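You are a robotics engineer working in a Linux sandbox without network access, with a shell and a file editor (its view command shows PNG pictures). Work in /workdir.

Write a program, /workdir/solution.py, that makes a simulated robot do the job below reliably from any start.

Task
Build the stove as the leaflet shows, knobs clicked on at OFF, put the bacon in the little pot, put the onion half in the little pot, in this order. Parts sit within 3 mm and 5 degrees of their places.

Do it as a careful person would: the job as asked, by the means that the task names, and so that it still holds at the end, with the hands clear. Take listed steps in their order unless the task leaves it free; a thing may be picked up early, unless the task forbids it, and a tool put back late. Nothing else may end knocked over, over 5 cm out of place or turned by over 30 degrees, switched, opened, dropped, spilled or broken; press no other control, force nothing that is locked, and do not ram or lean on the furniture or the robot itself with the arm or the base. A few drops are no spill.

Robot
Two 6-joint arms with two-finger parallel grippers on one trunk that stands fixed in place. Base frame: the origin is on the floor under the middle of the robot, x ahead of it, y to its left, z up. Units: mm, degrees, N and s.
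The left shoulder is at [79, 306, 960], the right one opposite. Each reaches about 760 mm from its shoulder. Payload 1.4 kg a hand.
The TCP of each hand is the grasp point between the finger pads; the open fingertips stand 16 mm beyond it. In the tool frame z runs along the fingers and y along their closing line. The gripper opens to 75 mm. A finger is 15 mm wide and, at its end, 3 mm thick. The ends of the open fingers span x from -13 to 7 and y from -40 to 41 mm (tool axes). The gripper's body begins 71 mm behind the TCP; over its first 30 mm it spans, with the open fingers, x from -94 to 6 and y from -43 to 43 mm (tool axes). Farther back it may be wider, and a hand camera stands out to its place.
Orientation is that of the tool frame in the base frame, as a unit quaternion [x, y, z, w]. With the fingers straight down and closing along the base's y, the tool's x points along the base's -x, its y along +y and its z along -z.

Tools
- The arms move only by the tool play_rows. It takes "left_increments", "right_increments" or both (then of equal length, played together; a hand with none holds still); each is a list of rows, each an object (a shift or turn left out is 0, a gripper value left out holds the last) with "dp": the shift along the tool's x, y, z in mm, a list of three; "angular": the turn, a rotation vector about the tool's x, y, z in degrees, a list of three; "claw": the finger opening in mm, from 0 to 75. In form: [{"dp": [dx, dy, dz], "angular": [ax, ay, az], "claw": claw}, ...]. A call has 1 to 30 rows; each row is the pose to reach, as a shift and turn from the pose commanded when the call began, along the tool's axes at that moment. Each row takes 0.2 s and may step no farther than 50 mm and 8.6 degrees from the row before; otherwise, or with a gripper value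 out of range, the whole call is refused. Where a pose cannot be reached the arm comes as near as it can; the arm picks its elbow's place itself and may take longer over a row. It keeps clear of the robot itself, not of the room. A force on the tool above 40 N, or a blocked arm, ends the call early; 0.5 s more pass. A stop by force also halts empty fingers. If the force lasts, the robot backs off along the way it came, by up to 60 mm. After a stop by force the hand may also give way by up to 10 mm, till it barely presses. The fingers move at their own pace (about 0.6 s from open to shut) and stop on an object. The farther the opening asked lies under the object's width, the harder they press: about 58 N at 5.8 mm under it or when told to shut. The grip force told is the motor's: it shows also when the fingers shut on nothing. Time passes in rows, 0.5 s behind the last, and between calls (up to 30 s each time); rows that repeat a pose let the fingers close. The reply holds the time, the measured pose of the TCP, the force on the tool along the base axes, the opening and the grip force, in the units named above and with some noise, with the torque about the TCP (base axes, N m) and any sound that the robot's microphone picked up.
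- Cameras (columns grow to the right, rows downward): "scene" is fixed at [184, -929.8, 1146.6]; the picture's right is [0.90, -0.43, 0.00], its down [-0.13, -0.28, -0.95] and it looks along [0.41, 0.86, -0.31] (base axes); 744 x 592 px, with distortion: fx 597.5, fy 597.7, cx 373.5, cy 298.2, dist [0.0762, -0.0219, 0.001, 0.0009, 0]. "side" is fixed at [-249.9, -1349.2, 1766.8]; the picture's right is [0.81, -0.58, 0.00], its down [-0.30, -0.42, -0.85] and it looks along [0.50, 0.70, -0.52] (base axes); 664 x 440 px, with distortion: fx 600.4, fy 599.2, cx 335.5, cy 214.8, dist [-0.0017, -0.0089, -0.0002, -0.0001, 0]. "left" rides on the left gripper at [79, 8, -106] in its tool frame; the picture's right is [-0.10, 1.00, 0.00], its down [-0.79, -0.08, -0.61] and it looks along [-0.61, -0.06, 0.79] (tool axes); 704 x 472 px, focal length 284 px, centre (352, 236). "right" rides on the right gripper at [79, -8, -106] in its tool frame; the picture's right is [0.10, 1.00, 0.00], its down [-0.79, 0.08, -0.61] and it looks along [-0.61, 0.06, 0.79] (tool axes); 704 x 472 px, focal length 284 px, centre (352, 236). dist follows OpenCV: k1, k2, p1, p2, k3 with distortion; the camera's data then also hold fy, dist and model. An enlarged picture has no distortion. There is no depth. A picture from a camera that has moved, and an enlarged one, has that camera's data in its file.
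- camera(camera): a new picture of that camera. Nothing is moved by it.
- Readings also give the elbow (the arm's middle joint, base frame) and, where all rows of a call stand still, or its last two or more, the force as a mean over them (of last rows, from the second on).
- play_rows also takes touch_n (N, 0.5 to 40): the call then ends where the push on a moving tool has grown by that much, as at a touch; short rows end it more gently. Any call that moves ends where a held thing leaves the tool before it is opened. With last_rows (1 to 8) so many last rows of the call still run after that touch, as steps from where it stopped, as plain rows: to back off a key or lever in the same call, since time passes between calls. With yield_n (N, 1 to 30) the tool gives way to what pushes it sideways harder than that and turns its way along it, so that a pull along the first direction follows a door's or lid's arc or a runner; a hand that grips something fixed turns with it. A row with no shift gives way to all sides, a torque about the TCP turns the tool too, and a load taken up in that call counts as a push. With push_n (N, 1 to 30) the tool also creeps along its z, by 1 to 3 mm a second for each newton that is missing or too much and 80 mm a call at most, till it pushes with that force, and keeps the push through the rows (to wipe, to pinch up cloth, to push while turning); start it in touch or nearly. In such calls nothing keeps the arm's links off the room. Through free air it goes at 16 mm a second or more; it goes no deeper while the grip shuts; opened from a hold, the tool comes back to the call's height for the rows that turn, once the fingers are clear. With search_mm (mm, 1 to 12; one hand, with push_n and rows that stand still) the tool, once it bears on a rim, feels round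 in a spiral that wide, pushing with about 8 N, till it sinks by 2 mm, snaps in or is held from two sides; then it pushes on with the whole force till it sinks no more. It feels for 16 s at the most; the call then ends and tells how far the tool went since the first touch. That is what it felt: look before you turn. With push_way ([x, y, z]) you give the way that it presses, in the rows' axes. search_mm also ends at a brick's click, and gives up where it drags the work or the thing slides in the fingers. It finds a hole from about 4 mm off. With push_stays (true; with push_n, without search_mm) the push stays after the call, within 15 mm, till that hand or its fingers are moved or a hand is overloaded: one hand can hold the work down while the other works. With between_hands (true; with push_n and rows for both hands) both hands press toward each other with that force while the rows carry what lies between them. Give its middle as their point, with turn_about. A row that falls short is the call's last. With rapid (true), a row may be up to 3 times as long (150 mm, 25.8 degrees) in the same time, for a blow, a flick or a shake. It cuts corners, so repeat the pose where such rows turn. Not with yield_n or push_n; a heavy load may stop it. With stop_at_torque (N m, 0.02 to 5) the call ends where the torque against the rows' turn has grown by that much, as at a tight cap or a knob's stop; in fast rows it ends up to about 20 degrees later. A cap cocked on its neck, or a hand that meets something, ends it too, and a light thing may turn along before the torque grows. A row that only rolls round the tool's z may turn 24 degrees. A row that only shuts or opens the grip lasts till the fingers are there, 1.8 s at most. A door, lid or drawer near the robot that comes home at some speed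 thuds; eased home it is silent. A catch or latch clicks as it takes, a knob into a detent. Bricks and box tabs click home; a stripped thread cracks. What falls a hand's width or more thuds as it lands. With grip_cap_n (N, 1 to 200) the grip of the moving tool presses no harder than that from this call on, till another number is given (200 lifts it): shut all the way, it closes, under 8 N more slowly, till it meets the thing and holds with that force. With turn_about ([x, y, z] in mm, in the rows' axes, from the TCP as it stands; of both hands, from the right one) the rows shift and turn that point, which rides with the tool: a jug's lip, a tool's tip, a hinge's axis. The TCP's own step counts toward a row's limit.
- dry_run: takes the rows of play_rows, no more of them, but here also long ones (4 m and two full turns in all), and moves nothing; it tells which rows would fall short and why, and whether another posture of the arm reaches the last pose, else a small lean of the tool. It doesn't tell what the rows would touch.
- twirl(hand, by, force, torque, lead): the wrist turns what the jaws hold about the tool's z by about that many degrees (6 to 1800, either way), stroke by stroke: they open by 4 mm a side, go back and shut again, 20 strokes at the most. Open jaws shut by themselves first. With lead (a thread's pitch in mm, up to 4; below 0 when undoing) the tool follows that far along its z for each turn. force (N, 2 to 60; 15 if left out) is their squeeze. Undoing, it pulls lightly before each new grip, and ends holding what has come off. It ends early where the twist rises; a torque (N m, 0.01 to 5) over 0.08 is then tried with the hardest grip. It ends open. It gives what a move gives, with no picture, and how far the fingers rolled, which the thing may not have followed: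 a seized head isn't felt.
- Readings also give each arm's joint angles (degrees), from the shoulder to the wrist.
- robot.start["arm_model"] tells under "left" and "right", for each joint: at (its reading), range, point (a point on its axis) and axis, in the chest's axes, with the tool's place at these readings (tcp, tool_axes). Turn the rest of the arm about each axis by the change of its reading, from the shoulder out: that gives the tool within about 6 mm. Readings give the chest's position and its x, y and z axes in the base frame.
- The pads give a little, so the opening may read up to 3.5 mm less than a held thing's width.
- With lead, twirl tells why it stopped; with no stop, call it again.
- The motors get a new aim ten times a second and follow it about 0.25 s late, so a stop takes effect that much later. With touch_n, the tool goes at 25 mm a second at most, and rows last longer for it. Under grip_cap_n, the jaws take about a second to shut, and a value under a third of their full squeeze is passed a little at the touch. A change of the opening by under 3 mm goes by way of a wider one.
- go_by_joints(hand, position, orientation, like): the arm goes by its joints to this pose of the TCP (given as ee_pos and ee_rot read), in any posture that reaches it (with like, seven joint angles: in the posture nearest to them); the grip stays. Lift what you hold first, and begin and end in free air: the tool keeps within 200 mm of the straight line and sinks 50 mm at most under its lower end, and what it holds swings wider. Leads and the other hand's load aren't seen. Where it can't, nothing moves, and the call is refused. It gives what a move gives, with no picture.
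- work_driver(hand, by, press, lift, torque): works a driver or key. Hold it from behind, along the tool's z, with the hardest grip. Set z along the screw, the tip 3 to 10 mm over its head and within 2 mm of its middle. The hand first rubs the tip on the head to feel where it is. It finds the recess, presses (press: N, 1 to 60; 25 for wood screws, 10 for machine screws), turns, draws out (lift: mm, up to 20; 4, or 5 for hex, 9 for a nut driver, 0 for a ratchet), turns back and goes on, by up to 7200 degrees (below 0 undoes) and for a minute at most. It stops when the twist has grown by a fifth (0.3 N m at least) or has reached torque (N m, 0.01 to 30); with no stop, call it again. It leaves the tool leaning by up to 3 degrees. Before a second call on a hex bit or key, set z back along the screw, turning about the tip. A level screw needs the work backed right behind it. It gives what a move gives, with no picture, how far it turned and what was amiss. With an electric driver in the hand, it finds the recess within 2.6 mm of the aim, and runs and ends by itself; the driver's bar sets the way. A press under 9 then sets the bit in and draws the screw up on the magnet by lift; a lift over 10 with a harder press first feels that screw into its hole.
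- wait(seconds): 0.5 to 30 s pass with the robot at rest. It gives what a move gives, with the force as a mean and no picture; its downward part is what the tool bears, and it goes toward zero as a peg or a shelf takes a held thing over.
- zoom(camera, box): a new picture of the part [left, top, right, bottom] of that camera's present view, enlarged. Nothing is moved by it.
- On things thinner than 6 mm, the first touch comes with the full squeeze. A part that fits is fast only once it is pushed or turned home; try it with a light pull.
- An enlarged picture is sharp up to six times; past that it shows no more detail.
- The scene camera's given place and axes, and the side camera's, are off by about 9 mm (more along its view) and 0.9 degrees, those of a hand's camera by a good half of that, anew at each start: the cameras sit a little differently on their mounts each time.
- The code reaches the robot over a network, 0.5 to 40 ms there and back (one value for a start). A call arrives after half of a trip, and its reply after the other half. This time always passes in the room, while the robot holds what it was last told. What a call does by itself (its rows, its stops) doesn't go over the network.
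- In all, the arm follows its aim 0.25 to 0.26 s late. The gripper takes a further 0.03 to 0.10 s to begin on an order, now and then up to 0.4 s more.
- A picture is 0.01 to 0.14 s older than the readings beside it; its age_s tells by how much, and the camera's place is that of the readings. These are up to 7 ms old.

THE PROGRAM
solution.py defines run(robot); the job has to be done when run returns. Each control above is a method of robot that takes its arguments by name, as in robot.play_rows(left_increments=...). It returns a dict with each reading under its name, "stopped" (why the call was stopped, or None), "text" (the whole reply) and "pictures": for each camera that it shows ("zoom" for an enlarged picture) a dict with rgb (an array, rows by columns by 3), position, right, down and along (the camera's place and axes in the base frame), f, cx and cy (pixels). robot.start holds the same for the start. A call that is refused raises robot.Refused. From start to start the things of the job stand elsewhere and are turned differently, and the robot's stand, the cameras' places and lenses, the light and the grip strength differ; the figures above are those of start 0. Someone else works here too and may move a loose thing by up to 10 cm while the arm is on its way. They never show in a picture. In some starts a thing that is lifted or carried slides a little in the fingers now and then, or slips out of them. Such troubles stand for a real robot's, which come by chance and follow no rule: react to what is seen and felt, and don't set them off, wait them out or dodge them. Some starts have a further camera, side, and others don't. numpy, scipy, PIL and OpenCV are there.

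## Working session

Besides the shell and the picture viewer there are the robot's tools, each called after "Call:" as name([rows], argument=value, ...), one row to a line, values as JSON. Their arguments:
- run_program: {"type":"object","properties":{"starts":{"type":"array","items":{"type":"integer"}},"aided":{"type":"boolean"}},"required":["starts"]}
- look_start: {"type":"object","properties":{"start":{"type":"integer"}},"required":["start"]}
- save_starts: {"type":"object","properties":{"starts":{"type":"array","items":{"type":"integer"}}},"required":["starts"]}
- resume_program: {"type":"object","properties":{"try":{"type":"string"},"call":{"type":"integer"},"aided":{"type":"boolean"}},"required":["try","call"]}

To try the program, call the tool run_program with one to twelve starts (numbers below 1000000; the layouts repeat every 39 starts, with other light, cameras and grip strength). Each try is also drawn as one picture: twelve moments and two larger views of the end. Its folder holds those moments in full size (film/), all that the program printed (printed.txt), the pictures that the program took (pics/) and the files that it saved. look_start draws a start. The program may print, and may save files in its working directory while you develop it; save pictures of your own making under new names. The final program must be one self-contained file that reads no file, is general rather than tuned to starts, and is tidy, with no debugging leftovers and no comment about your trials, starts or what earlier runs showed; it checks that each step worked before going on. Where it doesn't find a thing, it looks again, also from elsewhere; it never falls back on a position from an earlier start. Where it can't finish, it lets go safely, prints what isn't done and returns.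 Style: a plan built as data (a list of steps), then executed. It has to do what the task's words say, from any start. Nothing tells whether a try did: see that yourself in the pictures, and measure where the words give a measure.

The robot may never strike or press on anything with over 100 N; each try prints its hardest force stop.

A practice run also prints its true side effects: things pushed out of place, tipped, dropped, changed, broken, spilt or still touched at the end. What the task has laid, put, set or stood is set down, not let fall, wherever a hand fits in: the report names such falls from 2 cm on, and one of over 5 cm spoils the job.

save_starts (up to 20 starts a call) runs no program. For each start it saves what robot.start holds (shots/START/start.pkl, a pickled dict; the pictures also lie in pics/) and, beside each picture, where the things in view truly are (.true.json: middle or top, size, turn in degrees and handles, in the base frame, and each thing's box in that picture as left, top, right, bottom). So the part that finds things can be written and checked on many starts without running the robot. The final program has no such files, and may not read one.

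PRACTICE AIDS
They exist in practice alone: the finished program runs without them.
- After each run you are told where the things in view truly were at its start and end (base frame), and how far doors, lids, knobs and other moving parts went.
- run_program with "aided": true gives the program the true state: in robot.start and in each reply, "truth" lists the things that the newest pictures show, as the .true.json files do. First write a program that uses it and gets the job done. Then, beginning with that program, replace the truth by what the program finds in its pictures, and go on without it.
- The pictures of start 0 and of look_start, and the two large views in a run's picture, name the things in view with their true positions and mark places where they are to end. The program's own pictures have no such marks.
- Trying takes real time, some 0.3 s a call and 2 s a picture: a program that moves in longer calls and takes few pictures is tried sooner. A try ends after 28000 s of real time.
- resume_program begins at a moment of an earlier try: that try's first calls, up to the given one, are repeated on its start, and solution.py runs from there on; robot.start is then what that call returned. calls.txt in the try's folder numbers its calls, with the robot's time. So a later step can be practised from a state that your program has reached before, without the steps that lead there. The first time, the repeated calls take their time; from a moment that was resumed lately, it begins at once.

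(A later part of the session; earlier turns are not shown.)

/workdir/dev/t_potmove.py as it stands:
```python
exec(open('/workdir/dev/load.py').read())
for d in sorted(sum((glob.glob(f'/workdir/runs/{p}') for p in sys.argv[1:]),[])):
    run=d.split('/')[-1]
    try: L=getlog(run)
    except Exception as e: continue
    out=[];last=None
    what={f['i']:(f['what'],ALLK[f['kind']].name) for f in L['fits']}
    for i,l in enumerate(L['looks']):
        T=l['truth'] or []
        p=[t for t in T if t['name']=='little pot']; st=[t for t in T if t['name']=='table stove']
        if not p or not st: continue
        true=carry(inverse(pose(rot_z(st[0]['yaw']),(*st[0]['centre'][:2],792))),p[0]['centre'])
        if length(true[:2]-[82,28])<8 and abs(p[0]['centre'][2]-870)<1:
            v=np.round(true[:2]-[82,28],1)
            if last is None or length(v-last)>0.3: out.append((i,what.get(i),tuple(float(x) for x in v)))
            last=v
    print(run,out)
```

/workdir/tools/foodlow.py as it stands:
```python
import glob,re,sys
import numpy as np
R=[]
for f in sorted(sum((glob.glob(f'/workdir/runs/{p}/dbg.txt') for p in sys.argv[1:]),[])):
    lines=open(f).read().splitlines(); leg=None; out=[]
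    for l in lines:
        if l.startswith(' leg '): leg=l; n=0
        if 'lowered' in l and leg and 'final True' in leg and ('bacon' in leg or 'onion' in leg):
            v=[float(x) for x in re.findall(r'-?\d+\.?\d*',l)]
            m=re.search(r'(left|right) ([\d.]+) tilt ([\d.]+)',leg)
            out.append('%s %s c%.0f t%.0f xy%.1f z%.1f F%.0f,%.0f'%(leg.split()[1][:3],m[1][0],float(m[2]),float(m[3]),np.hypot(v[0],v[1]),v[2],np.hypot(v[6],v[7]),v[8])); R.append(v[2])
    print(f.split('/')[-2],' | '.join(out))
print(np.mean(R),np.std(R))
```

Call:
run_program(starts=[117,156,79,82,84,92,80,85,87,88], aided=true)

```text
start 117: the program ran to its end; ended at 848 s after 412 calls; force stops 0; side effects: none; picture: runs/035_start117/film.png
truly, at the start (base frame, mm): table stove middle [632.0, 76.0, 775.0], turned -88.0 degrees; alloy ring base middle [485.0, 305.0, 758.0], turned -90.0 degrees; brass flame ring middle [456.0, 82.0, 746.0], turned -32.0 degrees; black flame cover middle [498.0, -145.0, 756.0], turned 89.0 degrees; pan support middle [478.0, 448.0, 774.0], turned -68.0 degrees; alloy ring base middle [466.0, 210.0, 749.0], turned 96.0 degrees; brass flame ring middle [465.0, -63.0, 746.0], turned 143.0 degrees; black flame cover middle [605.0, -153.0, 756.0], turned 65.0 degrees; pan support middle [670.0, 448.0, 774.0], turned -45.0 degrees; little pot middle [693.0, -378.0, 776.0], turned 139.0 degrees; stove knob middle [449.0, -246.0, 762.0], turned 13.0 degrees; stove knob middle [525.0, -262.0, 762.0], turned 9.0 degrees; bacon middle [418.0, -318.0, 758.0], turned 14.0 degrees; little pot top [693.0, -374.0, 752.0], turned -41.0 degrees; onion half middle [541.0, -363.0, 763.0], turned -166.0 degrees; little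 pot board middle [600.0, -240.0, 759.0], turned -90.0 degrees
truly, at the end (base frame, mm): table stove middle [632.0, 76.0, 775.0], turned -88.0 degrees; alloy ring base middle [657.0, 158.0, 806.0], turned -98.0 degrees; brass flame ring middle [656.0, 158.0, 815.0], turned -10.0 degrees; black flame cover middle [656.0, 159.0, 823.0], turned 121.0 degrees; pan support middle [663.0, -4.0, 817.0], turned -87.0 degrees; alloy ring base middle [663.0, -5.0, 806.0], turned 67.0 degrees; brass flame ring middle [662.0, -4.0, 815.0], turned 176.0 degrees; black flame cover middle [663.0, -4.0, 823.0], turned 87.0 degrees; pan support middle [656.0, 159.0, 817.0], turned -88.0 degrees; little pot middle [663.0, -4.0, 870.0], turned 93.0 degrees; stove knob middle [554.0, 118.0, 809.0], turned -87.0 degrees; stove knob middle [558.0, 28.0, 809.0], turned -87.0 degrees; bacon middle [690.0, -9.0, 859.0], turned 121.0 degrees; little pot top [663.0, -4.0, 846.0], turned -87.0 degrees; onion half middle [647.0, -8.0, 860.0], turned -141.0 degrees
the fingers did not get round the knob
no hold on the black cover was found
the little pot is not where it was
the onion half cannot be carried to its place from where it seems to be

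start 156: the program ran to its end; ended at 753 s after 368 calls; force stops 0; side effects: onion half was let fall 4 cm into its place; picture: runs/035_start156/film.png
truly, at the start (base frame, mm): table stove middle [632.0, 75.0, 775.0], turned -88.0 degrees; alloy ring base middle [485.0, 305.0, 758.0], turned -90.0 degrees; brass flame ring middle [456.0, 82.0, 746.0], turned -32.0 degrees; black flame cover middle [498.0, -145.0, 756.0], turned 89.0 degrees; pan support middle [478.0, 448.0, 774.0], turned -69.0 degrees; alloy ring base middle [466.0, 210.0, 749.0], turned 96.0 degrees; brass flame ring middle [465.0, -63.0, 746.0], turned 143.0 degrees; black flame cover middle [605.0, -153.0, 756.0], turned 65.0 degrees; pan support middle [670.0, 448.0, 774.0], turned -45.0 degrees; little pot middle [693.0, -379.0, 776.0], turned 139.0 degrees; stove knob middle [449.0, -246.0, 762.0], turned 13.0 degrees; stove knob middle [525.0, -262.0, 762.0], turned 9.0 degrees; bacon middle [417.0, -318.0, 758.0], turned 14.0 degrees; little pot top [693.0, -375.0, 752.0], turned -41.0 degrees; onion half middle [541.0, -363.0, 763.0], turned -166.0 degrees; stove grate board middle [600.0, 390.0, 759.0], turned -90.0 degrees
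truly, at the end (base frame, mm): table stove middle [632.0, 75.0, 775.0], turned -88.0 degrees; alloy ring base middle [657.0, 158.0, 806.0], turned -98.0 degrees; brass flame ring middle [662.0, -5.0, 815.0], turned -30.0 degrees; black flame cover middle [656.0, 157.0, 823.0], turned 121.0 degrees; pan support middle [662.0, -5.0, 817.0], turned -88.0 degrees; alloy ring base middle [663.0, -5.0, 806.0], turned 67.0 degrees; brass flame ring middle [656.0, 157.0, 815.0], turned 175.0 degrees; black flame cover middle [662.0, -5.0, 823.0], turned 77.0 degrees; pan support middle [656.0, 159.0, 817.0], turned -88.0 degrees; little pot middle [663.0, -4.0, 870.0], turned 91.0 degrees; stove knob middle [554.0, 118.0, 809.0], turned -86.0 degrees; stove knob middle [558.0, 28.0, 809.0], turned -87.0 degrees; bacon middle [690.0, -11.0, 859.0], turned 131.0 degrees; little pot top [663.0, -4.0, 846.0], turned -89.0 degrees; onion half middle [622.0, -13.0, 862.0], turned -22.0 degrees
truly, parts that move: green mailer front wall turns from 90 (shut) to 0 (open) degrees: 0 at the start, 0 to 0 on the way, 0 at the end

start 79: the program ran to its end; ended at 733 s after 374 calls; force stops 0; side effects: none; picture: runs/035_start79/film.png
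truly, at the start (base frame, mm): table stove middle [535.0, 125.0, 775.0], turned -90.0 degrees; alloy ring base middle [326.0, 353.0, 755.0], turned -108.0 degrees; brass flame ring middle [580.0, 355.0, 755.0], turned -90.0 degrees; black flame cover middle [616.0, -178.0, 756.0], turned 180.0 degrees; pan support middle [364.0, 513.0, 774.0], turned 49.0 degrees; alloy ring base middle [373.0, 138.0, 749.0], turned -172.0 degrees; brass flame ring middle [360.0, 16.0, 746.0], turned 4.0 degrees; black flame cover middle [562.0, -98.0, 756.0], turned -90.0 degrees; pan support middle [552.0, 474.0, 774.0], turned 176.0 degrees; little pot middle [573.0, -289.0, 777.0], turned -2.0 degrees; stove knob middle [318.0, -197.0, 753.0], turned -144.0 degrees; stove knob middle [482.0, -164.0, 762.0], turned -78.0 degrees; bacon middle [351.0, -269.0, 762.0], turned 69.0 degrees; little pot top [573.0, -289.0, 753.0], turned 178.0 degrees; onion half middle [441.0, -330.0, 760.0], turned 92.0 degrees; stove grate board middle [500.0, 440.0, 759.0], turned -90.0 degrees
truly, at the end (base frame, mm): table stove middle [535.0, 125.0, 775.0], turned -90.0 degrees; alloy ring base middle [563.0, 43.0, 806.0], turned -78.0 degrees; brass flame ring middle [563.0, 208.0, 815.0], turned -100.0 degrees; black flame cover middle [562.0, 42.0, 823.0], turned -130.0 degrees; pan support middle [563.0, 44.0, 817.0], turned 0.0 degrees; alloy ring base middle [563.0, 207.0, 806.0], turned -152.0 degrees; brass flame ring middle [562.0, 42.0, 815.0], turned 15.0 degrees; black flame cover middle [563.0, 208.0, 823.0], turned -91.0 degrees; pan support middle [562.0, 208.0, 817.0], turned 90.0 degrees; little pot middle [563.0, 42.0, 870.0], turned 91.0 degrees; stove knob middle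 [459.0, 170.0, 809.0], turned -90.0 degrees; stove knob middle [459.0, 80.0, 809.0], turned -92.0 degrees; bacon middle [585.0, 55.0, 859.0], turned 29.0 degrees; little pot top [563.0, 42.0, 846.0], turned -89.0 degrees; onion half middle [566.0, 13.0, 860.0], turned 174.0 degrees; stove grate board middle [500.0, 440.0, 759.0], turned -90.0 degrees
the black cover does not sit right
the little pot does not sit right

start 82: the program ran to its end; ended at 691 s after 328 calls; force stops 0; side effects: none; picture: runs/035_start82/film.png
truly, at the start (base frame, mm): table stove middle [585.0, 225.0, 775.0], turned -90.0 degrees; alloy ring base middle [393.0, 469.0, 758.0], turned -14.0 degrees; brass flame ring middle [422.0, 309.0, 746.0], turned -59.0 degrees; black flame cover middle [388.0, 185.0, 747.0], turned -81.0 degrees; pan support middle [401.0, 626.0, 774.0], turned -135.0 degrees; alloy ring base middle [563.0, 458.0, 758.0], turned 13.0 degrees; brass flame ring middle [404.0, 46.0, 753.0], turned -20.0 degrees; black flame cover middle [480.0, -83.0, 756.0], turned 69.0 degrees; pan support middle [612.0, 620.0, 774.0], turned -45.0 degrees; little pot middle [622.0, -199.0, 777.0], turned 11.0 degrees; stove knob middle [365.0, -28.0, 753.0], turned 102.0 degrees; stove knob middle [545.0, 26.0, 762.0], turned -149.0 degrees; bacon middle [404.0, -131.0, 762.0], turned -46.0 degrees; little pot top [622.0, -199.0, 753.0], turned -169.0 degrees; onion half middle [498.0, -165.0, 763.0], turned -90.0 degrees; little pot board middle [550.0, -90.0, 759.0], turned -90.0 degrees
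truly, at the end (base frame, mm): table stove middle [585.0, 225.0, 775.0], turned -90.0 degrees; alloy ring base middle [612.0, 143.0, 806.0], turned -65.0 degrees; brass flame ring middle [613.0, 306.0, 815.0], turned -70.0 degrees; black flame cover middle [612.0, 144.0, 823.0], turned -91.0 degrees; pan support middle [612.0, 308.0, 817.0], turned -90.0 degrees; alloy ring base middle [613.0, 307.0, 806.0], turned -7.0 degrees; brass flame ring middle [612.0, 144.0, 815.0], turned 7.0 degrees; black flame cover middle [613.0, 305.0, 823.0], turned 119.0 degrees; pan support middle [613.0, 144.0, 817.0], turned -90.0 degrees; little pot middle [612.0, 143.0, 870.0], turned 90.0 degrees; stove knob middle [509.0, 270.0, 809.0], turned -88.0 degrees; stove knob middle [509.0, 180.0, 809.0], turned -90.0 degrees; bacon middle [635.0, 137.0, 859.0], turned -21.0 degrees; little pot top [612.0, 143.0, 846.0], turned -90.0 degrees; onion half middle [596.0, 148.0, 860.0], turned -43.0 degrees; stove grate board middle [542.0, 561.0, 759.0], turned -90.0 degrees
truly, parts that move: green mailer front wall turns from 90 (shut) to 0 (open) degrees: 0 at the start, 0 to 0 on the way, 0 at the end
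the little pot does not sit right

start 84: the program ran to its end; ended at 624 s after 304 calls; force stops 0; side effects: onion half was let fall 3 cm into its place; picture: runs/035_start84/film.png
truly, at the start (base frame, mm): table stove middle [585.0, 125.0, 775.0], turned -90.0 degrees; alloy ring base middle [404.0, 451.0, 758.0], turned 175.0 degrees; brass flame ring middle [413.0, 199.0, 746.0], turned -123.0 degrees; black flame cover middle [416.0, -35.0, 749.0], turned -51.0 degrees; pan support middle [418.0, 571.0, 771.0], turned 88.0 degrees; alloy ring base middle [464.0, 363.0, 758.0], turned -62.0 degrees; brass flame ring middle [401.0, 89.0, 746.0], turned -81.0 degrees; black flame cover middle [556.0, -386.0, 747.0], turned 111.0 degrees; pan support middle [612.0, 589.0, 772.0], turned 38.0 degrees; little pot middle [627.0, -240.0, 777.0], turned -109.0 degrees; stove knob middle [365.0, -121.0, 753.0], turned 94.0 degrees; stove knob middle [510.0, -132.0, 762.0], turned -160.0 degrees; bacon middle [375.0, -297.0, 759.0], turned 34.0 degrees; little pot top [627.0, -240.0, 753.0], turned 71.0 degrees; onion half middle [408.0, -204.0, 763.0], turned -107.0 degrees; stove grate board middle [550.0, 440.0, 759.0], turned -90.0 degrees
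truly, at the end (base frame, mm): table stove middle [585.0, 125.0, 775.0], turned -90.0 degrees; alloy ring base middle [612.0, 207.0, 806.0], turned 145.0 degrees; brass flame ring middle [613.0, 43.0, 815.0], turned -134.0 degrees; black flame cover middle [611.0, 207.0, 823.0], turned 39.0 degrees; pan support middle [612.0, 207.0, 817.0], turned 0.0 degrees; alloy ring base middle [613.0, 43.0, 806.0], turned -93.0 degrees; brass flame ring middle [612.0, 207.0, 815.0], turned -61.0 degrees; black flame cover middle [613.0, 43.0, 823.0], turned 161.0 degrees; pan support middle [613.0, 43.0, 817.0], turned 0.0 degrees; little pot middle [612.0, 43.0, 870.0], turned -91.0 degrees; stove knob middle [509.0, 80.0, 809.0], turned -89.0 degrees; stove knob middle [509.0, 170.0, 809.0], turned -90.0 degrees; bacon middle [641.0, 33.0, 859.0], turned 70.0 degrees; little pot top [612.0, 43.0, 846.0], turned 89.0 degrees; onion half middle [595.0, 21.0, 860.0], turned -85.0 degrees; stove grate board middle [550.0, 440.0, 759.0], turned -90.0 degrees
the black cover does not sit right
the fingers did not get round the bacon

start 92: the program ran to its end; ended at 718 s after 361 calls; force stops 0; side effects: none; picture: runs/035_start92/film.png
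truly, at the start (base frame, mm): table stove middle [535.0, 125.0, 775.0], turned -90.0 degrees; alloy ring base middle [366.0, 278.0, 749.0], turned -99.0 degrees; brass flame ring middle [589.0, 332.0, 755.0], turned -6.0 degrees; black flame cover middle [470.0, -98.0, 756.0], turned -90.0 degrees; pan support middle [412.0, 498.0, 774.0], turned -45.0 degrees; alloy ring base middle [360.0, 185.0, 749.0], turned 157.0 degrees; brass flame ring middle [377.0, -161.0, 755.0], turned -4.0 degrees; black flame cover middle [362.0, 53.0, 747.0], turned -12.0 degrees; pan support middle [583.0, 543.0, 774.0], turned 85.0 degrees; little pot middle [568.0, -238.0, 777.0], turned -90.0 degrees; stove knob middle [295.0, -82.0, 753.0], turned -161.0 degrees; stove knob middle [443.0, -178.0, 762.0], turned -90.0 degrees; bacon middle [377.0, -225.0, 762.0], turned -161.0 degrees; little pot top [568.0, -238.0, 753.0], turned 90.0 degrees; onion half middle [448.0, -265.0, 763.0], turned -90.0 degrees; little pot board middle [500.0, -190.0, 759.0], turned -90.0 degrees
truly, at the end (base frame, mm): table stove middle [565.0, 130.0, 775.0], turned -90.0 degrees; alloy ring base middle [593.0, 49.0, 806.0], turned -140.0 degrees; brass flame ring middle [593.0, 49.0, 815.0], turned 13.0 degrees; black flame cover middle [593.0, 211.0, 823.0], turned -61.0 degrees; pan support middle [593.0, 212.0, 817.0], turned -90.0 degrees; alloy ring base middle [593.0, 212.0, 806.0], turned 177.0 degrees; brass flame ring middle [593.0, 211.0, 815.0], turned 35.0 degrees; black flame cover middle [594.0, 49.0, 823.0], turned -3.0 degrees; pan support middle [594.0, 48.0, 817.0], turned 0.0 degrees; little pot middle [595.0, 48.0, 870.0], turned -90.0 degrees; stove knob middle [489.0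, 175.0, 809.0], turned -90.0 degrees; stove knob middle [489.0, 85.0, 809.0], turned -92.0 degrees; bacon middle [620.0, 41.0, 859.0], turned -109.0 degrees; little pot top [595.0, 48.0, 846.0], turned 90.0 degrees; onion half middle [578.0, 53.0, 860.0], turned -9.0 degrees; stove grate board middle [500.0, 440.0, 759.0], turned -90.0 degrees
the stove is not where it was
the little pot does not sit right

start 80: the program ran to its end; ended at 720 s after 371 calls; force stops 0; side effects: none; picture: runs/035_start80/film.png
truly, at the start (base frame, mm): table stove middle [418.0, 173.0, 775.0], turned 93.0 degrees; alloy ring base middle [285.0, 405.0, 758.0], turned -90.0 degrees; brass flame ring middle [513.0, 398.0, 755.0], turned -46.0 degrees; black flame cover middle [235.0, -198.0, 755.0], turned -121.0 degrees; pan support middle [282.0, 549.0, 774.0], turned -175.0 degrees; alloy ring base middle [377.0, 405.0, 758.0], turned -90.0 degrees; brass flame ring middle [237.0, 158.0, 746.0], turned -59.0 degrees; black flame cover middle [462.0, -48.0, 756.0], turned -90.0 degrees; pan support middle [470.0, 548.0, 774.0], turned -45.0 degrees; little pot middle [468.0, -188.0, 777.0], turned -90.0 degrees; stove knob middle [232.0, -117.0, 760.0], turned 58.0 degrees; stove knob middle [343.0, -128.0, 762.0], turned -90.0 degrees; bacon middle [258.0, -317.0, 753.0], turned -105.0 degrees; little pot top [468.0, -188.0, 753.0], turned 90.0 degrees; onion half middle [350.0, -266.0, 763.0], turned -143.0 degrees; little pot board middle [400.0, -140.0, 759.0], turned -90.0 degrees
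truly, at the end (base frame, mm): table stove middle [418.0, 173.0, 775.0], turned 93.0 degrees; alloy ring base middle [386.0, 253.0, 806.0], turned -155.0 degrees; brass flame ring middle [395.0, 91.0, 815.0], turned -81.0 degrees; black flame cover middle [384.0, 253.0, 823.0], turned -107.0 degrees; pan support middle [394.0, 91.0, 817.0], turned 93.0 degrees; alloy ring base middle [394.0, 90.0, 806.0], turned -144.0 degrees; brass flame ring middle [385.0, 253.0, 815.0], turned 10.0 degrees; black flame cover middle [395.0, 90.0, 823.0], turned -65.0 degrees; pan support middle [386.0, 253.0, 817.0], turned -87.0 degrees; little pot middle [385.0, 254.0, 870.0], turned -87.0 degrees; stove knob middle [492.0, 222.0, 809.0], turned 93.0 degrees; stove knob middle [496.0, 132.0, 809.0], turned 93.0 degrees; bacon middle [414.0, 246.0, 859.0], turned -10.0 degrees; little pot top [385.0, 254.0, 846.0], turned 93.0 degrees; onion half middle [368.0, 260.0, 860.0], turned -84.0 degrees; stove grate board middle [400.0, 490.0, 759.0], turned -90.0 degrees
the left arm did not get there: out of reach
the left arm did not get there: out of reach
the fingers did not close on the brass ring
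the brass ring is not where it was
the little pot does not sit right

start 85: the program ran to its end; ended at 669 s after 345 calls; force stops 0; side effects: none; picture: runs/035_start85/film.png
truly, at the start (base frame, mm): table stove middle [535.0, 125.0, 775.0], turned -90.0 degrees; alloy ring base middle [378.0, 336.0, 758.0], turned 6.0 degrees; brass flame ring middle [605.0, 336.0, 755.0], turned 158.0 degrees; black flame cover middle [375.0, 195.0, 747.0], turned -73.0 degrees; pan support middle [374.0, 492.0, 774.0], turned 64.0 degrees; alloy ring base middle [477.0, 355.0, 758.0], turned -90.0 degrees; brass flame ring middle [361.0, -139.0, 755.0], turned -2.0 degrees; black flame cover middle [514.0, -110.0, 756.0], turned 9.0 degrees; pan support middle [548.0, 491.0, 774.0], turned -78.0 degrees; little pot middle [588.0, -263.0, 777.0], turned -71.0 degrees; stove knob middle [326.0, -217.0, 758.0], turned 82.0 degrees; stove knob middle [443.0, -178.0, 762.0], turned -90.0 degrees; bacon middle [366.0, -354.0, 753.0], turned 29.0 degrees; little pot top [588.0, -263.0, 753.0], turned 109.0 degrees; onion half middle [403.0, -260.0, 763.0], turned -159.0 degrees; little pot board middle [500.0, -190.0, 759.0], turned -90.0 degrees
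truly, at the end (base frame, mm): table stove middle [535.0, 125.0, 775.0], turned -90.0 degrees; alloy ring base middle [563.0, 207.0, 806.0], turned -13.0 degrees; brass flame ring middle [562.0, 43.0, 815.0], turned 147.0 degrees; black flame cover middle [562.0, 207.0, 823.0], turned -73.0 degrees; pan support middle [562.0, 208.0, 817.0], turned 0.0 degrees; alloy ring base middle [563.0, 43.0, 806.0], turned -120.0 degrees; brass flame ring middle [562.0, 207.0, 815.0], turned 38.0 degrees; black flame cover middle [562.0, 43.0, 823.0], turned 19.0 degrees; pan support middle [563.0, 43.0, 817.0], turned -180.0 degrees; little pot middle [562.0, 43.0, 870.0], turned -90.0 degrees; stove knob middle [459.0, 80.0, 809.0], turned -90.0 degrees; stove knob middle [459.0, 170.0, 809.0], turned -89.0 degrees; bacon middle [580.0, 62.0, 859.0], turned 130.0 degrees; little pot top [562.0, 43.0, 846.0], turned 90.0 degrees; onion half middle [572.0, 16.0, 860.0], turned 168.0 degrees; stove grate board middle [500.0, 440.0, 759.0], turned -90.0 degrees
the little pot does not sit right
the onion half does not show in the hand as it was taken

start 87: the program ran to its end; ended at 605 s after 291 calls; force stops 0; side effects: none; picture: runs/035_start87/film.png
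truly, at the start (base frame, mm): table stove middle [485.0, 125.0, 775.0], turned -90.0 degrees; alloy ring base middle [335.0, 355.0, 758.0], turned -90.0 degrees; brass flame ring middle [512.0, 338.0, 755.0], turned -78.0 degrees; black flame cover middle [573.0, -109.0, 756.0], turned 26.0 degrees; pan support middle [326.0, 568.0, 771.0], turned 88.0 degrees; alloy ring base middle [289.0, 219.0, 749.0], turned 130.0 degrees; brass flame ring middle [271.0, -97.0, 746.0], turned -165.0 degrees; black flame cover middle [320.0, 55.0, 747.0], turned -156.0 degrees; pan support middle [520.0, 498.0, 774.0], turned -45.0 degrees; little pot middle [540.0, -246.0, 777.0], turned -89.0 degrees; stove knob middle [251.0, -255.0, 753.0], turned 69.0 degrees; stove knob middle [410.0, -100.0, 762.0], turned 64.0 degrees; bacon middle [342.0, -247.0, 762.0], turned -143.0 degrees; little pot top [540.0, -246.0, 753.0], turned 91.0 degrees; onion half middle [417.0, -249.0, 763.0], turned -3.0 degrees; stove grate board middle [450.0, 440.0, 759.0], turned -90.0 degrees
truly, at the end (base frame, mm): table stove middle [485.0, 125.0, 775.0], turned -90.0 degrees; alloy ring base middle [513.0, 207.0, 806.0], turned -110.0 degrees; brass flame ring middle [514.0, 42.0, 815.0], turned -98.0 degrees; black flame cover middle [513.0, 42.0, 823.0], turned 36.0 degrees; pan support middle [514.0, 208.0, 817.0], turned 0.0 degrees; alloy ring base middle [513.0, 43.0, 806.0], turned 100.0 degrees; brass flame ring middle [513.0, 207.0, 815.0], turned -115.0 degrees; black flame cover middle [514.0, 207.0, 823.0], turned -126.0 degrees; pan support middle [514.0, 43.0, 817.0], turned -90.0 degrees; little pot middle [513.0, 44.0, 870.0], turned -90.0 degrees; stove knob middle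 [409.0, 80.0, 809.0], turned -90.0 degrees; stove knob middle [409.0, 170.0, 809.0], turned -89.0 degrees; bacon middle [539.0, 37.0, 859.0], turned -110.0 degrees; little pot top [513.0, 44.0, 846.0], turned 90.0 degrees; onion half middle [494.0, 50.0, 860.0], turned 89.0 degrees; stove grate board middle [450.0, 440.0, 759.0], turned -90.0 degrees

start 88: the program ran to its end; ended at 603 s after 296 calls; force stops 0; side effects: none; picture: runs/035_start88/film.png
truly, at the start (base frame, mm): table stove middle [446.0, 223.0, 775.0], turned -90.0 degrees; alloy ring base middle [266.0, 314.0, 749.0], turned -123.0 degrees; brass flame ring middle [527.0, 451.0, 755.0], turned -69.0 degrees; black flame cover middle [260.0, 171.0, 747.0], turned -152.0 degrees; pan support middle [264.0, 588.0, 774.0], turned 80.0 degrees; alloy ring base middle [268.0, 434.0, 758.0], turned -118.0 degrees; brass flame ring middle [260.0, 28.0, 755.0], turned -107.0 degrees; black flame cover middle [502.0, -3.0, 756.0], turned -23.0 degrees; pan support middle [418.0, 617.0, 774.0], turned -176.0 degrees; little pot middle [463.0, -231.0, 776.0], turned -158.0 degrees; stove knob middle [275.0, -78.0, 762.0], turned -90.0 degrees; stove knob middle [370.0, -67.0, 762.0], turned 27.0 degrees; bacon middle [275.0, -137.0, 762.0], turned 110.0 degrees; little pot top [463.0, -227.0, 752.0], turned 22.0 degrees; onion half middle [330.0, -274.0, 754.0], turned -180.0 degrees; little pot board middle [400.0, -90.0, 759.0], turned -90.0 degrees
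truly, at the end (base frame, mm): table stove middle [446.0, 223.0, 775.0], turned -90.0 degrees; alloy ring base middle [474.0, 141.0, 806.0], turned 158.0 degrees; brass flame ring middle [474.0, 141.0, 815.0], turned -88.0 degrees; black flame cover middle [474.0, 305.0, 823.0], turned -72.0 degrees; pan support middle [474.0, 305.0, 817.0], turned 90.0 degrees; alloy ring base middle [474.0, 304.0, 806.0], turned -177.0 degrees; brass flame ring middle [474.0, 304.0, 815.0], turned -38.0 degrees; black flame cover middle [474.0, 141.0, 823.0], turned -3.0 degrees; pan support middle [473.0, 141.0, 817.0], turned 90.0 degrees; little pot middle [473.0, 141.0, 870.0], turned -90.0 degrees; stove knob middle [371.0, 268.0, 809.0], turned -90.0 degrees; stove knob middle [370.0, 178.0, 809.0], turned -91.0 degrees; bacon middle [499.0, 132.0, 859.0], turned 158.0 degrees; little pot top [473.0, 141.0, 846.0], turned 90.0 degrees; onion half middle [455.0, 145.0, 860.0], turned -120.0 degrees; stove grate board middle [404.0, 548.0, 759.0], turned -90.0 degrees
the little pot does not sit right
```

```bash
cd /workdir; export OMP_NUM_THREADS=1 OPENBLAS_NUM_THREADS=1; python dev/t_potmove.py '035_*'; python dev/t_nudge2.py '035_*'; python tools/foodlow.py '035_*'; grep -B7 -A2 "out of reach" runs/035_start80/dbg.txt | cut -c1-260 | head -60
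```

```text
035_start117 [(73, ('check', 'little pot'), (-1.0, 0.2))]
035_start156 [(62, ('check', 'little pot'), (-2.0, 0.2))]
035_start79 [(58, ('check', 'little pot'), (3.0, -2.0)), (62, ('check', 'little pot'), (1.0, 0.0))]
035_start80 [(63, ('check', 'little pot'), (1.6, -0.3)), (69, ('check', 'little pot'), (0.6, 0.7))]
035_start82 [(52, ('check', 'little pot'), (2.0, -1.0)), (57, ('check', 'little pot'), (0.0, -1.0))]
035_start84 [(58, ('check', 'little pot'), (0.0, -1.0))]
035_start85 [(51, ('check', 'little pot'), (2.0, -2.0)), (55, ('check', 'little pot'), (0.0, -1.0))]
035_start87 [(48, ('check', 'little pot'), (-1.0, 0.0))]
035_start88 [(48, ('check', 'little pot'), (1.0, -1.0)), (53, ('check', 'little pot'), (0.0, -1.0))]
035_start92 [(54, ('check', 'little pot'), (-2.0, 1.0)), (60, ('check', 'little pot'), (0.0, 2.0))]
035_start117  bac gap   3.8 open(+12)   1.4 slide  2.1  3.9 | oni gap   3.2 open(+14)   0.3 slide  0.3  1.1
035_start156  bac gap   2.1 open(+10)   1.6 slide  1.6  3.3 | oni gap   3.1 open(+13)   2.6 slide  0.2  0.6
035_start79   bac gap   2.9 open(+ 9)   0.7 slide  3.8  4.3 | oni gap   3.5 open(+ 9)   0.9 slide  0.2  1.0
035_start80   bac gap  -0.9 open(+ 9)  -2.4 slide  4.4 14.5 | oni gap   7.1 open(+ 9)   5.2 slide  1.7  2.2
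035_start82   bac gap   5.3 open(+11)   1.7 slide  1.9  9.0 | oni gap   5.7 open(+ 9)   2.6 slide  1.4  1.7
035_start84   bac gap   8.0 open(+12)   3.4 slide  1.3  1.0 | oni gap   3.9 open(+10)   3.2 slide  1.0  1.0
035_start85   bac gap   2.2 open(+ 9)   2.2 slide  7.1 12.5 | oni gap   5.7 open(+10)   2.5 slide  0.9  4.0
035_start87   bac gap   8.2 open(+11)   6.8 slide  1.5  0.5 | oni gap   2.8 open(+10)   2.6 slide  0.7  0.5
035_start88   bac gap   8.4 open(+13)   5.7 slide  1.2  1.4 | oni gap   3.4 open(+ 9)   0.3 slide  1.1  0.6
035_start92   bac gap   2.7 open(+ 9)   1.3 slide  1.8  0.3 | oni gap   0.7 open(+10)  -2.4 slide  1.1  0.5
035_start117 bac r c20 t44 xy0.7 z-1.9 F1,2 | oni r c47 t37 xy0.6 z-2.5 F1,2
035_start156 bac r c20 t44 xy0.8 z-2.6 F0,2 | oni r c45 t37 xy1.5 z-1.4 F0,2
035_start79 bac r c10 t47 xy0.7 z-3.2 F1,1 | oni l c19 t47 xy6.0 z8.2 F0,3 | oni l c19 t47 xy3.4 z1.8 F1,3
035_start80 bac l c11 t47 xy1.9 z2.5 F1,3 | oni l c15 t8 xy0.5 z-0.2 F0,2
035_start82 bac l c3 t41 xy0.8 z-1.7 F1,2 | oni l c23 t28 xy1.7 z1.3 F7,0
035_start84 bac l c15 t44 xy2.2 z-5.5 F1,2 | oni r c46 t28 xy0.7 z-1.4 F0,1
035_start85 bac r c9 t44 xy0.9 z-1.3 F0,2 | oni l c12 t44 xy0.8 z2.2 F3,0 | oni l c28 t41 xy2.3 z-0.9 F0,2
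035_start87 bac l c4 t41 xy0.8 z-2.9 F0,2 | oni l c8 t16 xy1.0 z-1.7 F8,0
035_start88 bac l c3 t33 xy0.3 z-1.0 F1,1 | oni l c4 t8 xy0.3 z-1.5 F1,0
035_start92 bac l c4 t44 xy1.6 z-4.4 F1,2 | oni l c24 t16 xy2.4 z-4.9 F7,1
-1.0468181818181816 2.8919628225380336
   stove 0.00 0 [-395.24 -188.11 -793.58   -0.     -0.    -95.41]
   line up [ 0.    2.73  0.   -0.04 -0.07  0.  ]
   lowered [-0.21 -0.36 -0.29  0.07  0.03 -0.02] (-1.20 -0.40 0.50)
STEP click the right knob on at OFF 253.25
 leg knob left 4.42 tilt 8.00 final True [67.22 56.51 66.74 48.59 88.95 -2.98] [ 10.14  39.06  89.99  44.14  86.16 -24.47]
   inspect #23 knob 0.76 212 [-2.64  0.15 -5.73  0.2  -0.02 -1.61] lean 0.20 z 750.60
 leg knob left 8.27 tilt 8.00 final True [67.6  56.65 67.12 48.25 88.87 -4.21] [ 10.14  38.78  89.72  44.69  86.16 -24.47]
   REPLY None (left hand out of reach, approached as far as the arm can: row 5 (row 5: the arm would meet the robot's body; short by 7.0 mm and 0.0 degrees)) ()
TROUBLE the left arm did not get there: out of reach
STEP click the right knob on at OFF 271.81
 leg knob left 13.72 tilt 8.00 final True [ 68.33  56.36  67.64  48.63  86.3  -23.32] [ 10.84  38.35  90.4   45.93  83.95 -43.72]
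   inspect #24 knob 0.72 205 [-1.5  -0.88 -0.32 -0.02  0.13  0.3 ] lean 0.21 z 750.28
 leg knob left 15.02 tilt 8.00 final True [ 68.47  56.49  67.46  48.69  86.22 -22.87] [ 10.84  38.35  90.4   45.93  83.95 -43.72]
   REPLY None (left hand out of reach, approached as far as the arm can: row 6 (row 6: the arm would meet the robot's body; short by 4.0 mm and 0.0 degrees)) ()
TROUBLE the left arm did not get there: out of reach
STEP click the right knob on at OFF 282.20
 leg knob left 16.62 tilt 10.00 final True [59.21 63.93 56.48 63.56 80.04 67.22] [ 1.48 51.04 71.49 64.95 82.26 46.08]
```

```bash
cd /workdir; grep -v "line up\|take miss\|candidate\|kept/slid" runs/035_start117/dbg.txt | grep -B8 -A6 "TROUBLE" | cut -c1-170 | head -90
```

```text
   lowered [ 0.3   0.   -0.84 -0.09 -0.18 -0.1 ] (-0.20 -0.10 1.90)
   stove 0.72 563.99 [ 0.5   0.81 -0.18  0.01  0.01  0.16]
   check #23 knob 0.71 213 [ 0.74  1.03 -1.27 -0.1   0.25  0.17] lean 0.27 z 792.17
      TRUE knob [ 0.3  -0.49] z 809.00 yaw 1.00 tilt 0
STEP click the right knob on at OFF 267.49
 leg knob right 13.26 tilt 37.00 final True [  -3.92   67.07   53.31   69.88   53.56 -106.09] [ 36.53  65.21  47.46  36.   109.67  29.01]
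   inspect #24 knob 0.80 173 [-3.3   0.46  2.57 -0.31 -0.22 -0.71] lean 0.18 z 747.10
 leg knob right 9.81 tilt 41.00 final True [  -5.12   67.2    53.69   70.94   50.12 -107.53] [ 37.23  61.21  57.06  26.87 111.97  28.3 ]
TROUBLE the fingers did not get round the knob
STEP click the right knob on at OFF 289.94
 leg knob right 17.61 tilt 41.00 final True [  -5.12   67.2    53.69   70.94   50.12 -107.53] [ 37.23  61.21  57.06  26.87 111.97  28.3 ]
   inspect #25 knob 0.77 167 [-0.01 -0.68 -0.18 -0.07 -0.01 -0.11] lean 0.19 z 746.92
 leg knob right 17.65 tilt 41.00 final True [  -5.18   67.12   53.86   70.78   50.18 -107.45] [ 37.23  61.21  57.06  26.87 111.97  28.3 ]
   gripped 30.50 32 58.20 [-0.08  0.06 -3.93  0.04  0.15  0.04]
   in hand #26 knob 0.73 81 [-0.23 -0.09 -0.03  0.08  0.23 -0.14] lean 0.20 z 827.08
--
 leg black cover right 12.57 tilt 53.00 final True [ 15.58  51.31  97.85 -21.34  94.14   3.76] [26.13 66.66 49.05 11.94 93.36  3.12]
   inspect #51 black cover 0.70 99 [ 0.03  0.28 -0.25 -0.03 -0.96 -0.  ] lean 0.90 z 750.48
 leg black cover right 25.55 tilt 53.00 final True [  3.34  72.59  47.46  42.6   38.63 -68.34] [26.13 66.66 49.05 11.94 93.36  3.12]
   inspect #52 black cover 0.69 99 [ 0.17 -0.2   1.4   0.87  0.27  0.01] lean 1.17 z 751.88
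 leg black cover right 23.98 tilt 53.00 final True [ 20.05  52.77  93.59 -15.26 112.84  20.08] [26.13 66.66 49.05 11.94 93.36  3.12]
   inspect #53 black cover 0.72 99 [-0.14 -0.   -1.6  -1.23 -0.49 -0.02] lean 1.13 z 750.28
 leg black cover right 34.06 tilt 53.00 final True [  3.42  72.29  48.    42.21  39.01 -68.39] [26.13 66.66 49.05 11.94 93.36  3.12]
   inspect #54 black cover 0.69 98 [ 0.14 -0.2   1.65  1.33  0.51  0.02] lean 1.25 z 751.93
TROUBLE no hold on the black cover was found
STEP put a black cover on the right ring 670.73
 leg black cover right 14.42 tilt 53.00 final True [ 19.99  52.73  93.63 -15.26 112.73  20.12] [26.13 66.66 49.05 11.94 93.36  3.12]
   inspect #55 black cover 0.74 99 [-0.62 -0.01 -1.48 -1.23 -0.02 -0.01] lean 0.63 z 750.45
 leg black cover right 18.90 tilt 53.00 final True [  8.61  53.25  93.06 -14.84  65.34 -20.11] [26.13 66.66 49.05 11.94 93.36  3.12]
   inspect #56 black cover 0.74 99 [ 0.11  0.81  0.59  1.04 -0.12  0.01] lean 1.16 z 751.04
 leg black cover right 25.25 tilt 53.00 final True [ 17.94  51.68  97.28 -20.74 103.62  11.81] [26.13 66.66 49.05 11.94 93.36  3.12]
--
   stove 0.53 673.23 [-1.49  0.27 -1.11  0.22 -0.09  0.18]
   lowered [-1.24  0.84 -1.16  0.42  0.24  0.19] (-1.50 -0.30 -0.70)
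   stove 0.60 549.56 [ 1.52 -1.09  0.46 -0.08  0.24 -0.21]
   check #65 pan support 0.69 365 [-0.63  0.13 -0.16 -0.07 -0.1   0.31] lean 0.12 z 795.65
      TRUE pan support [-0.97  0.19] z 817.00 yaw 1.00 tilt 0
STEP put the little pot on the right support 783.78
 leg little pot right 31.14 tilt 44.00 final False [-6.66 66.26 52.2  18.94 72.31 -3.74] [ 25.16  56.74  68.41  33.58 128.74  57.34]
   inspect #66 little pot 0.36 211 [-5.25 -9.05  7.07 -0.39  0.3  -1.25] lean 9.86 z 752.52
TROUBLE the little pot is not where it was
STEP put the little pot on the right support 798.19
 leg little pot right 30.27 tilt 44.00 final False [-7.58 64.51 53.43 19.77 71.64 -4.44] [ 18.37  56.43  68.83  35.98 129.95  61.18]
   inspect #69 little pot 0.65 218 [-1.41 -1.   -1.86 -0.22  0.06  0.02] lean 10.07 z 752.70
 leg little pot right 28.57 tilt 41.00 final False [-7.48 67.58 46.1  27.23 72.12 -5.53] [ 17.53  57.1   66.35  39.02 127.06  61.31]
   gripped 5.00 3.50 57.80 [-0.45  0.04  0.29 -0.09  0.06 -0.13]
   in hand #70 little pot 0.61 216 [ 0.41  2.35  2.72 -2.81 -0.51  0.73] lean 2.90 z 760.42
--
   gripped 36.20 38.00 8.90 [ 3.39  1.43  0.9   0.4  -0.85 -0.12]
   in hand #75 bacon 0.69 138 [-0.63 -1.17  1.58  3.2  -1.6   1.55] lean 19.74 z 922.55
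   stove 0.57 375.32 [-0.89 -0.19 -1.78 -0.11 -0.26  0.15]
   lowered [ 0.66  0.33 -1.95  0.14 -1.29 -0.37] (0.90 0.40 1.60)
   stove 0.59 866.49 [-0.78 -0.76  0.82  0.03  0.34  0.16]
   check #76 bacon 0.58 0 [  -4.31    1.94  -12.4    41.46    5.01 -174.84] lean 9.22 z 852.21
STEP put the onion half in the little pot 944.75
 leg onion half right 109.21 tilt 8.00 final False [ -5.05  66.3   53.45  61.39  82.23 -95.23] [33.34 55.66 73.09 43.86 90.09  3.22]
TROUBLE the onion half cannot be carried to its place from where it seems to be
STEP put the onion half in the little pot 956.13
 leg onion half right 51.03 tilt 37.00 final True [ -7.13  43.62 103.96  -3.9   92.01   2.  ] [ 29.72  58.75  50.38  18.94 107.89   9.83]
   inspect #79 onion half 0.72 97 [-3.72 -0.15  5.62  0.16 -0.13  0.  ] lean 0.23 z 750.78
 leg onion half right 47.44 tilt 37.00 final True [ -7.28  42.16 105.14  -3.74  91.77   1.98] [ 29.72  58.75  50.38  18.94 107.89   9.83]
   gripped 39.90 44 12.90 [ 0.51 -0.02 -1.03  0.15 -0.22 -0.02]
   in hand #80 onion half 0.81 59 [ 0.2   0.1   0.25 -0.2   1.04  0.11] lean 17.33 z 928.67
```

```bash
cd /workdir; cat src/60_seeing.py
```

```text
# ---------------------------------------------------------------- finding things in pictures

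GOOD_FIT, POOR_FIT, NO_FIT = 0.45, 0.36, 0.29
SLID = 1.25


def best_fit(fits):
    return max(fits, key=lambda fit: fit.score, default=Fit(HOME, 0.0, 0, None))


def fit_stove_about(view, frame, turns, reach=60, bodies=((STOVE, HOME),), others=()):
    """The best fit of the stove within reach (mm) of a pose, turned by about one of the angles."""
    starts = slide(view, bodies, [frame @ pose(rot_z(yaw)) for yaw in turns], reach, others, grain=3, keep=3)
    fits = [refine([view], bodies, start, spread(15, 4), others, reach=8) for _, start in starts]
    return best_fit(fit for fit in fits if fit.count > 100)


def find_stove(view):
    """The best fit of the stove anywhere within reach."""
    places = floor_grid((250, -500), (800, 700), 16)
    origins = np.dstack([places, np.full(places.shape[:2], WORKTOP + STOVE_HEIGHT)])
    turns = [yaw + half for yaw in range(-12, 13, 6) for half in (0, 180)]
    yaws = range(0, 180, 12)
    likely = likely_places(colour_match([view], STOVE_COLOURS, origins, yaws), origins, yaws, 3)
    return best_fit(fit_stove_about(view, frame, turns) for _, frame in likely)


def fit_stove(scene, view):
    """The stove, with the parts that are fast on it, near where it is expected in the view."""
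    arm, doubt = view.arm, np.sqrt(np.diag(scene.calibration.doubt(view)))
    fast = [thing for thing in scene.built if thing.kind.name not in (POT.name, *FOOD)]
    bodies = [(STOVE, HOME)] + [(thing.kind.shape, thing.frame) for thing in fast]
    others = scene.bodies(arm.held, *fast) + ([(arm.held.kind.shape, arm.tool @ arm.grip)] if arm.held else [])
    if doubt[:3].max() > 80:
        return fit_stove_about(view, scene.stove, range(-32, 33, 4), 130, bodies, others)
    if doubt[:3].max() > 8:
        return fit_stove_about(view, scene.stove, range(-8, 9, 4), 60, bodies, others)
    prior = spread(3 * doubt[:3] + 1, 3 * doubt[3:] + 0.4)
    starts = slide(view, bodies, [scene.stove], 4 * doubt[:3].max() + 6, others, grain=2, keep=2)
    fits = [refine([view], bodies, scene.stove, prior, others, 6 if doubt[:3].max() > 3 else 3, start)
            for _, start in starts]
    return best_fit(fit for fit in fits if fit.count > 40)


def fit_near(view, kind, expected, prior, others, tries, reach):
    """The fit of a part that should be at expected; where that is poor, the tries are slid over the view."""
    bodies = [(kind.shape, HOME)]
    fit = refine([view], bodies, expected, prior, others, reach=2.5)
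    if fit.score > GOOD_FIT + 0.15:
        return fit
    return best_fit([fit] + [refine([view], bodies, start, 4 * prior, others, reach=2)
                             for _, start in slide(view, bodies, tries, reach, others, keep=4)])


def fit_in_hand(view, kind, tool, grip):
    """The fit of a held part: about as it was gripped, unless it has clearly turned or slid between the pads."""
    def refined(start, mm, degrees):
        rates = np.kron(np.eye(2), tool[:3, :3]) @ lever(np.eye(3), grip[:3, 3])
        prior = rates @ spread((mm, 0.7, mm), (2.5, degrees, 2.5)) @ rates.T
        return refine([view], bodies, tool @ grip, prior, reach=2.5, start=start)

    def worth(fit):
        return (fit.score - 0.25) * fit.count * (abs((inverse(tool) @ fit.frame @ inverse(grip))[1, 3]) < 3.5)

    bodies = [(kind.shape, HOME)]
    kept = refined(None, 0.6, 2)
    turns = itertools.product((0, -4, 4), sorted(range(-24, 25, 4), key=abs), (0, -4, 4))
    tries = [tool @ pose(turn(angles)) @ grip for angles in turns] if kept.score < GOOD_FIT + 0.2 else [tool @ grip]
    starts = [None] + [start for reach in (3, 14) for _, start in slide(view, bodies, tries, reach, keep=5)]
    slid = max((refined(start, 5, 10) for start in starts), key=worth)
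    debug_note("   kept/slid", kept.score, kept.count, slid.score, slid.count, worth(slid) / max(worth(kept), 1))  #DBG
    return slid if worth(slid) > SLID * worth(kept) and slid.score > GOOD_FIT + 0.05 else kept


def fit_handles(views, fit, others, known=None):
    """The pot's fit turned to where its handles show clearly; else turned as known before, or with a poor score."""
    bodies, fixed = [(POT.shape, HOME)], spread(0.3, (0.2, 0.2, 4))
    fits = [refine(views, bodies, fit.frame @ pose(rot_z(yaw)), fixed, others, reach=2) for yaw in range(0, 180, 6)]
    worths, yaws = np.array([((turned.score - 0.3) * turned.count, yaw_of(turned.frame)) for turned in fits]).T
    best = np.argmax(worths)
    if worths[best] > worths[np.abs(wrap(yaws - yaws[best], 180)) > 10].max() + 8:
        return refine(views, bodies, fits[best].frame, spread(1.5, (0.5, 0.5, 2)), others, reach=1.5)
    if known is not None and length((fit.frame - known)[:2, 3]) < 8:
        return fit._replace(frame=fit.frame @ pose(rot_z(yaw_of(known) - yaw_of(fit.frame))))
    return fit._replace(score=min(fit.score, POOR_FIT))


def find_board(scene, views, side):
    """The best fit of a board on that side of the stove."""
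    middle, yaws = scene.stove[:2, 3] + [0, side * 390], range(-8, 9, 2)
    places = floor_grid(middle - 200, middle + 200, 4)
    origins = np.dstack([places, np.full(places.shape[:2], scene.table)])
    prior, others = spread((15, 15, 0.5), (0.1, 0.1, 3)), [(STOVE, scene.stove)]
    return best_fit(refine(views, [(BOARD, HOME)], frame, prior, others, reach=8)
                    for _, frame in likely_places(outline_match(views, BOARD_OUTLINE, origins, yaws), origins, yaws, 8))


def fit_part(scene, views, kind, frames, reach, others, keep=4):
    """The best fit of a part that rests as one of the frames does, within reach (mm) of there."""
    view, bodies, fits = views[0], [(kind.shape, HOME)], []
    eye = view.frame[:3, 3]
    for _, start in slide(view, bodies, frames, reach, others, grain=1.5, keep=keep):
        height = min(frames, key=lambda frame: np.abs(frame - start)[:3, :3].sum())[2, 3]
        place = eye + (start[:3, 3] - eye) * (height - eye[2]) / (start[2, 3] - eye[2])
        for rest in scene.rests(kind, place, yaw_of(start)):
            if abs(lean_of(rest) - lean_of(start)) < 16:
                place = eye + (start[:3, 3] - eye) * (rest[2, 3] - eye[2]) / (start[2, 3] - eye[2])
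                lean, slack = (6.0, 3.0) if lean_of(rest) > 1 else (0.6, 1.0)
                prior = spread((6, 6, slack), (lean, lean, 12 if kind.period else lean))
                fit = refine(views, bodies, pose(rest[:3, :3], place), prior, others, reach=2.5)
                fits.append(fit._replace(score=fit.score - 0.002 * lean))
    return best_fit(fits)


def fit_any_turn(scene, views, kind, place, reach, others):
    """The best fit of a part near a place, however it is turned."""
    yaws = range(0, kind.period, 15 if kind.radius < 40 else 8) or [0]
    frames = [rest for yaw in yaws for rest in scene.rests(kind, place, yaw)]
    fit = fit_part(scene, views, kind, frames, reach, others, keep=4 if kind.period else 2)
    if kind.period and kind is not POT and fit.score > 0.2:
        frames = [fit.frame @ pose(rot_z(yaw)) for yaw in yaws]
        fit = best_fit([fit, fit_part(scene, views, kind, frames, 2, others)])
    return fit


def fit_askew(view, kind, fit, others):
    """The fit as it is if it is good; else the best one near it, however the part leans."""
    if fit.score > GOOD_FIT + 0.12 or not fit.count:
        return fit
    lean, bodies = math.degrees(math.atan(0.85 * BOARD_HEIGHT / kind.radius)), [(kind.shape, HOME)]
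    leans = [turn(rot_z(way)[0] * lean * share) for way in range(0, 360, 30) for share in (0.5, 1.1)]
    yaws = yaw_of(fit.frame) + np.array([0, -7, 7] if kind.period else [0])
    frames = [fit.frame] + [pose(leant @ rot_z(yaw), fit.frame[:3, 3]) for leant in leans for yaw in yaws]
    free = best_fit(refine([view], bodies, start, spread(4, 5), others)
                    for _, start in slide(view, bodies, frames, 10, others, keep=6))
    return best_fit([fit, free._replace(score=free.score - 0.04)])


def clearest_views(views, kind, place, others):
    """The few views that show most of a part at that place, the best first."""
    def worth(view):
        return len(view.contour([(kind.shape, pose(None, place))], others)) / length(view.frame[:3, 3] - place)

    ranked = sorted(((worth(view), view) for view in views), key=lambda pair: -pair[0])
    return [view for value, view in ranked[:3] if value > 0.4 * ranked[0][0]]


def identify(scene, views, kinds, place, closely=False, itself=None):
    """The best (score, part) near a place for a part that lies in one of these ways."""
    others = [(STOVE, scene.stove)] + [body for body in scene.bodies(itself) if length(body[1][:3, 3] - place) < 220]
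    clear, found = clearest_views(views, kinds[0], place, others), [(0.0, Thing(kinds[0], shift(*place)))]
    for kind in kinds if clear else ():
        fit = fit_any_turn(scene, clear, kind, place, 25 if closely else 14, others)
        fit = fit_askew(clear[0], kind, fit, others) if closely else fit
        fit = fit_handles(clear, fit, others) if kind is POT and fit.score > 0.3 else fit
        found.append((fit.score, Thing(kind, fit.frame)))
    return max(found, key=lambda pair: pair[0])


def find_parts(scene, views, kinds):
    """What may be parts of these kinds, where no known thing is, as (colour match, score, part)."""
    low, high = scene.extent()
    origins = scene.grounded(floor_grid((max(low[0] - 110, 180), low[1] - 230), high + [0, 170], 5))
    found = []
    for match, frame in likely_places(colour_match(views, kinds[0].colours, origins, [0]), origins, [0], 16):
        if len(found) < scene.lacking(kinds[0].name) + 3 and match > 0.1 and not scene.taken(kinds[0], frame):
            found.append((match, *identify(scene, views, kinds, frame[:3, 3])))
            debug_note("candidate", found[-1][2].kind.name, frame[:3, 3], match, found[-1][1], found[-1][2].frame[:3, 3], lean_of(found[-1][2].frame), yaw_of(found[-1][2].frame))  #DBG
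    return found
```

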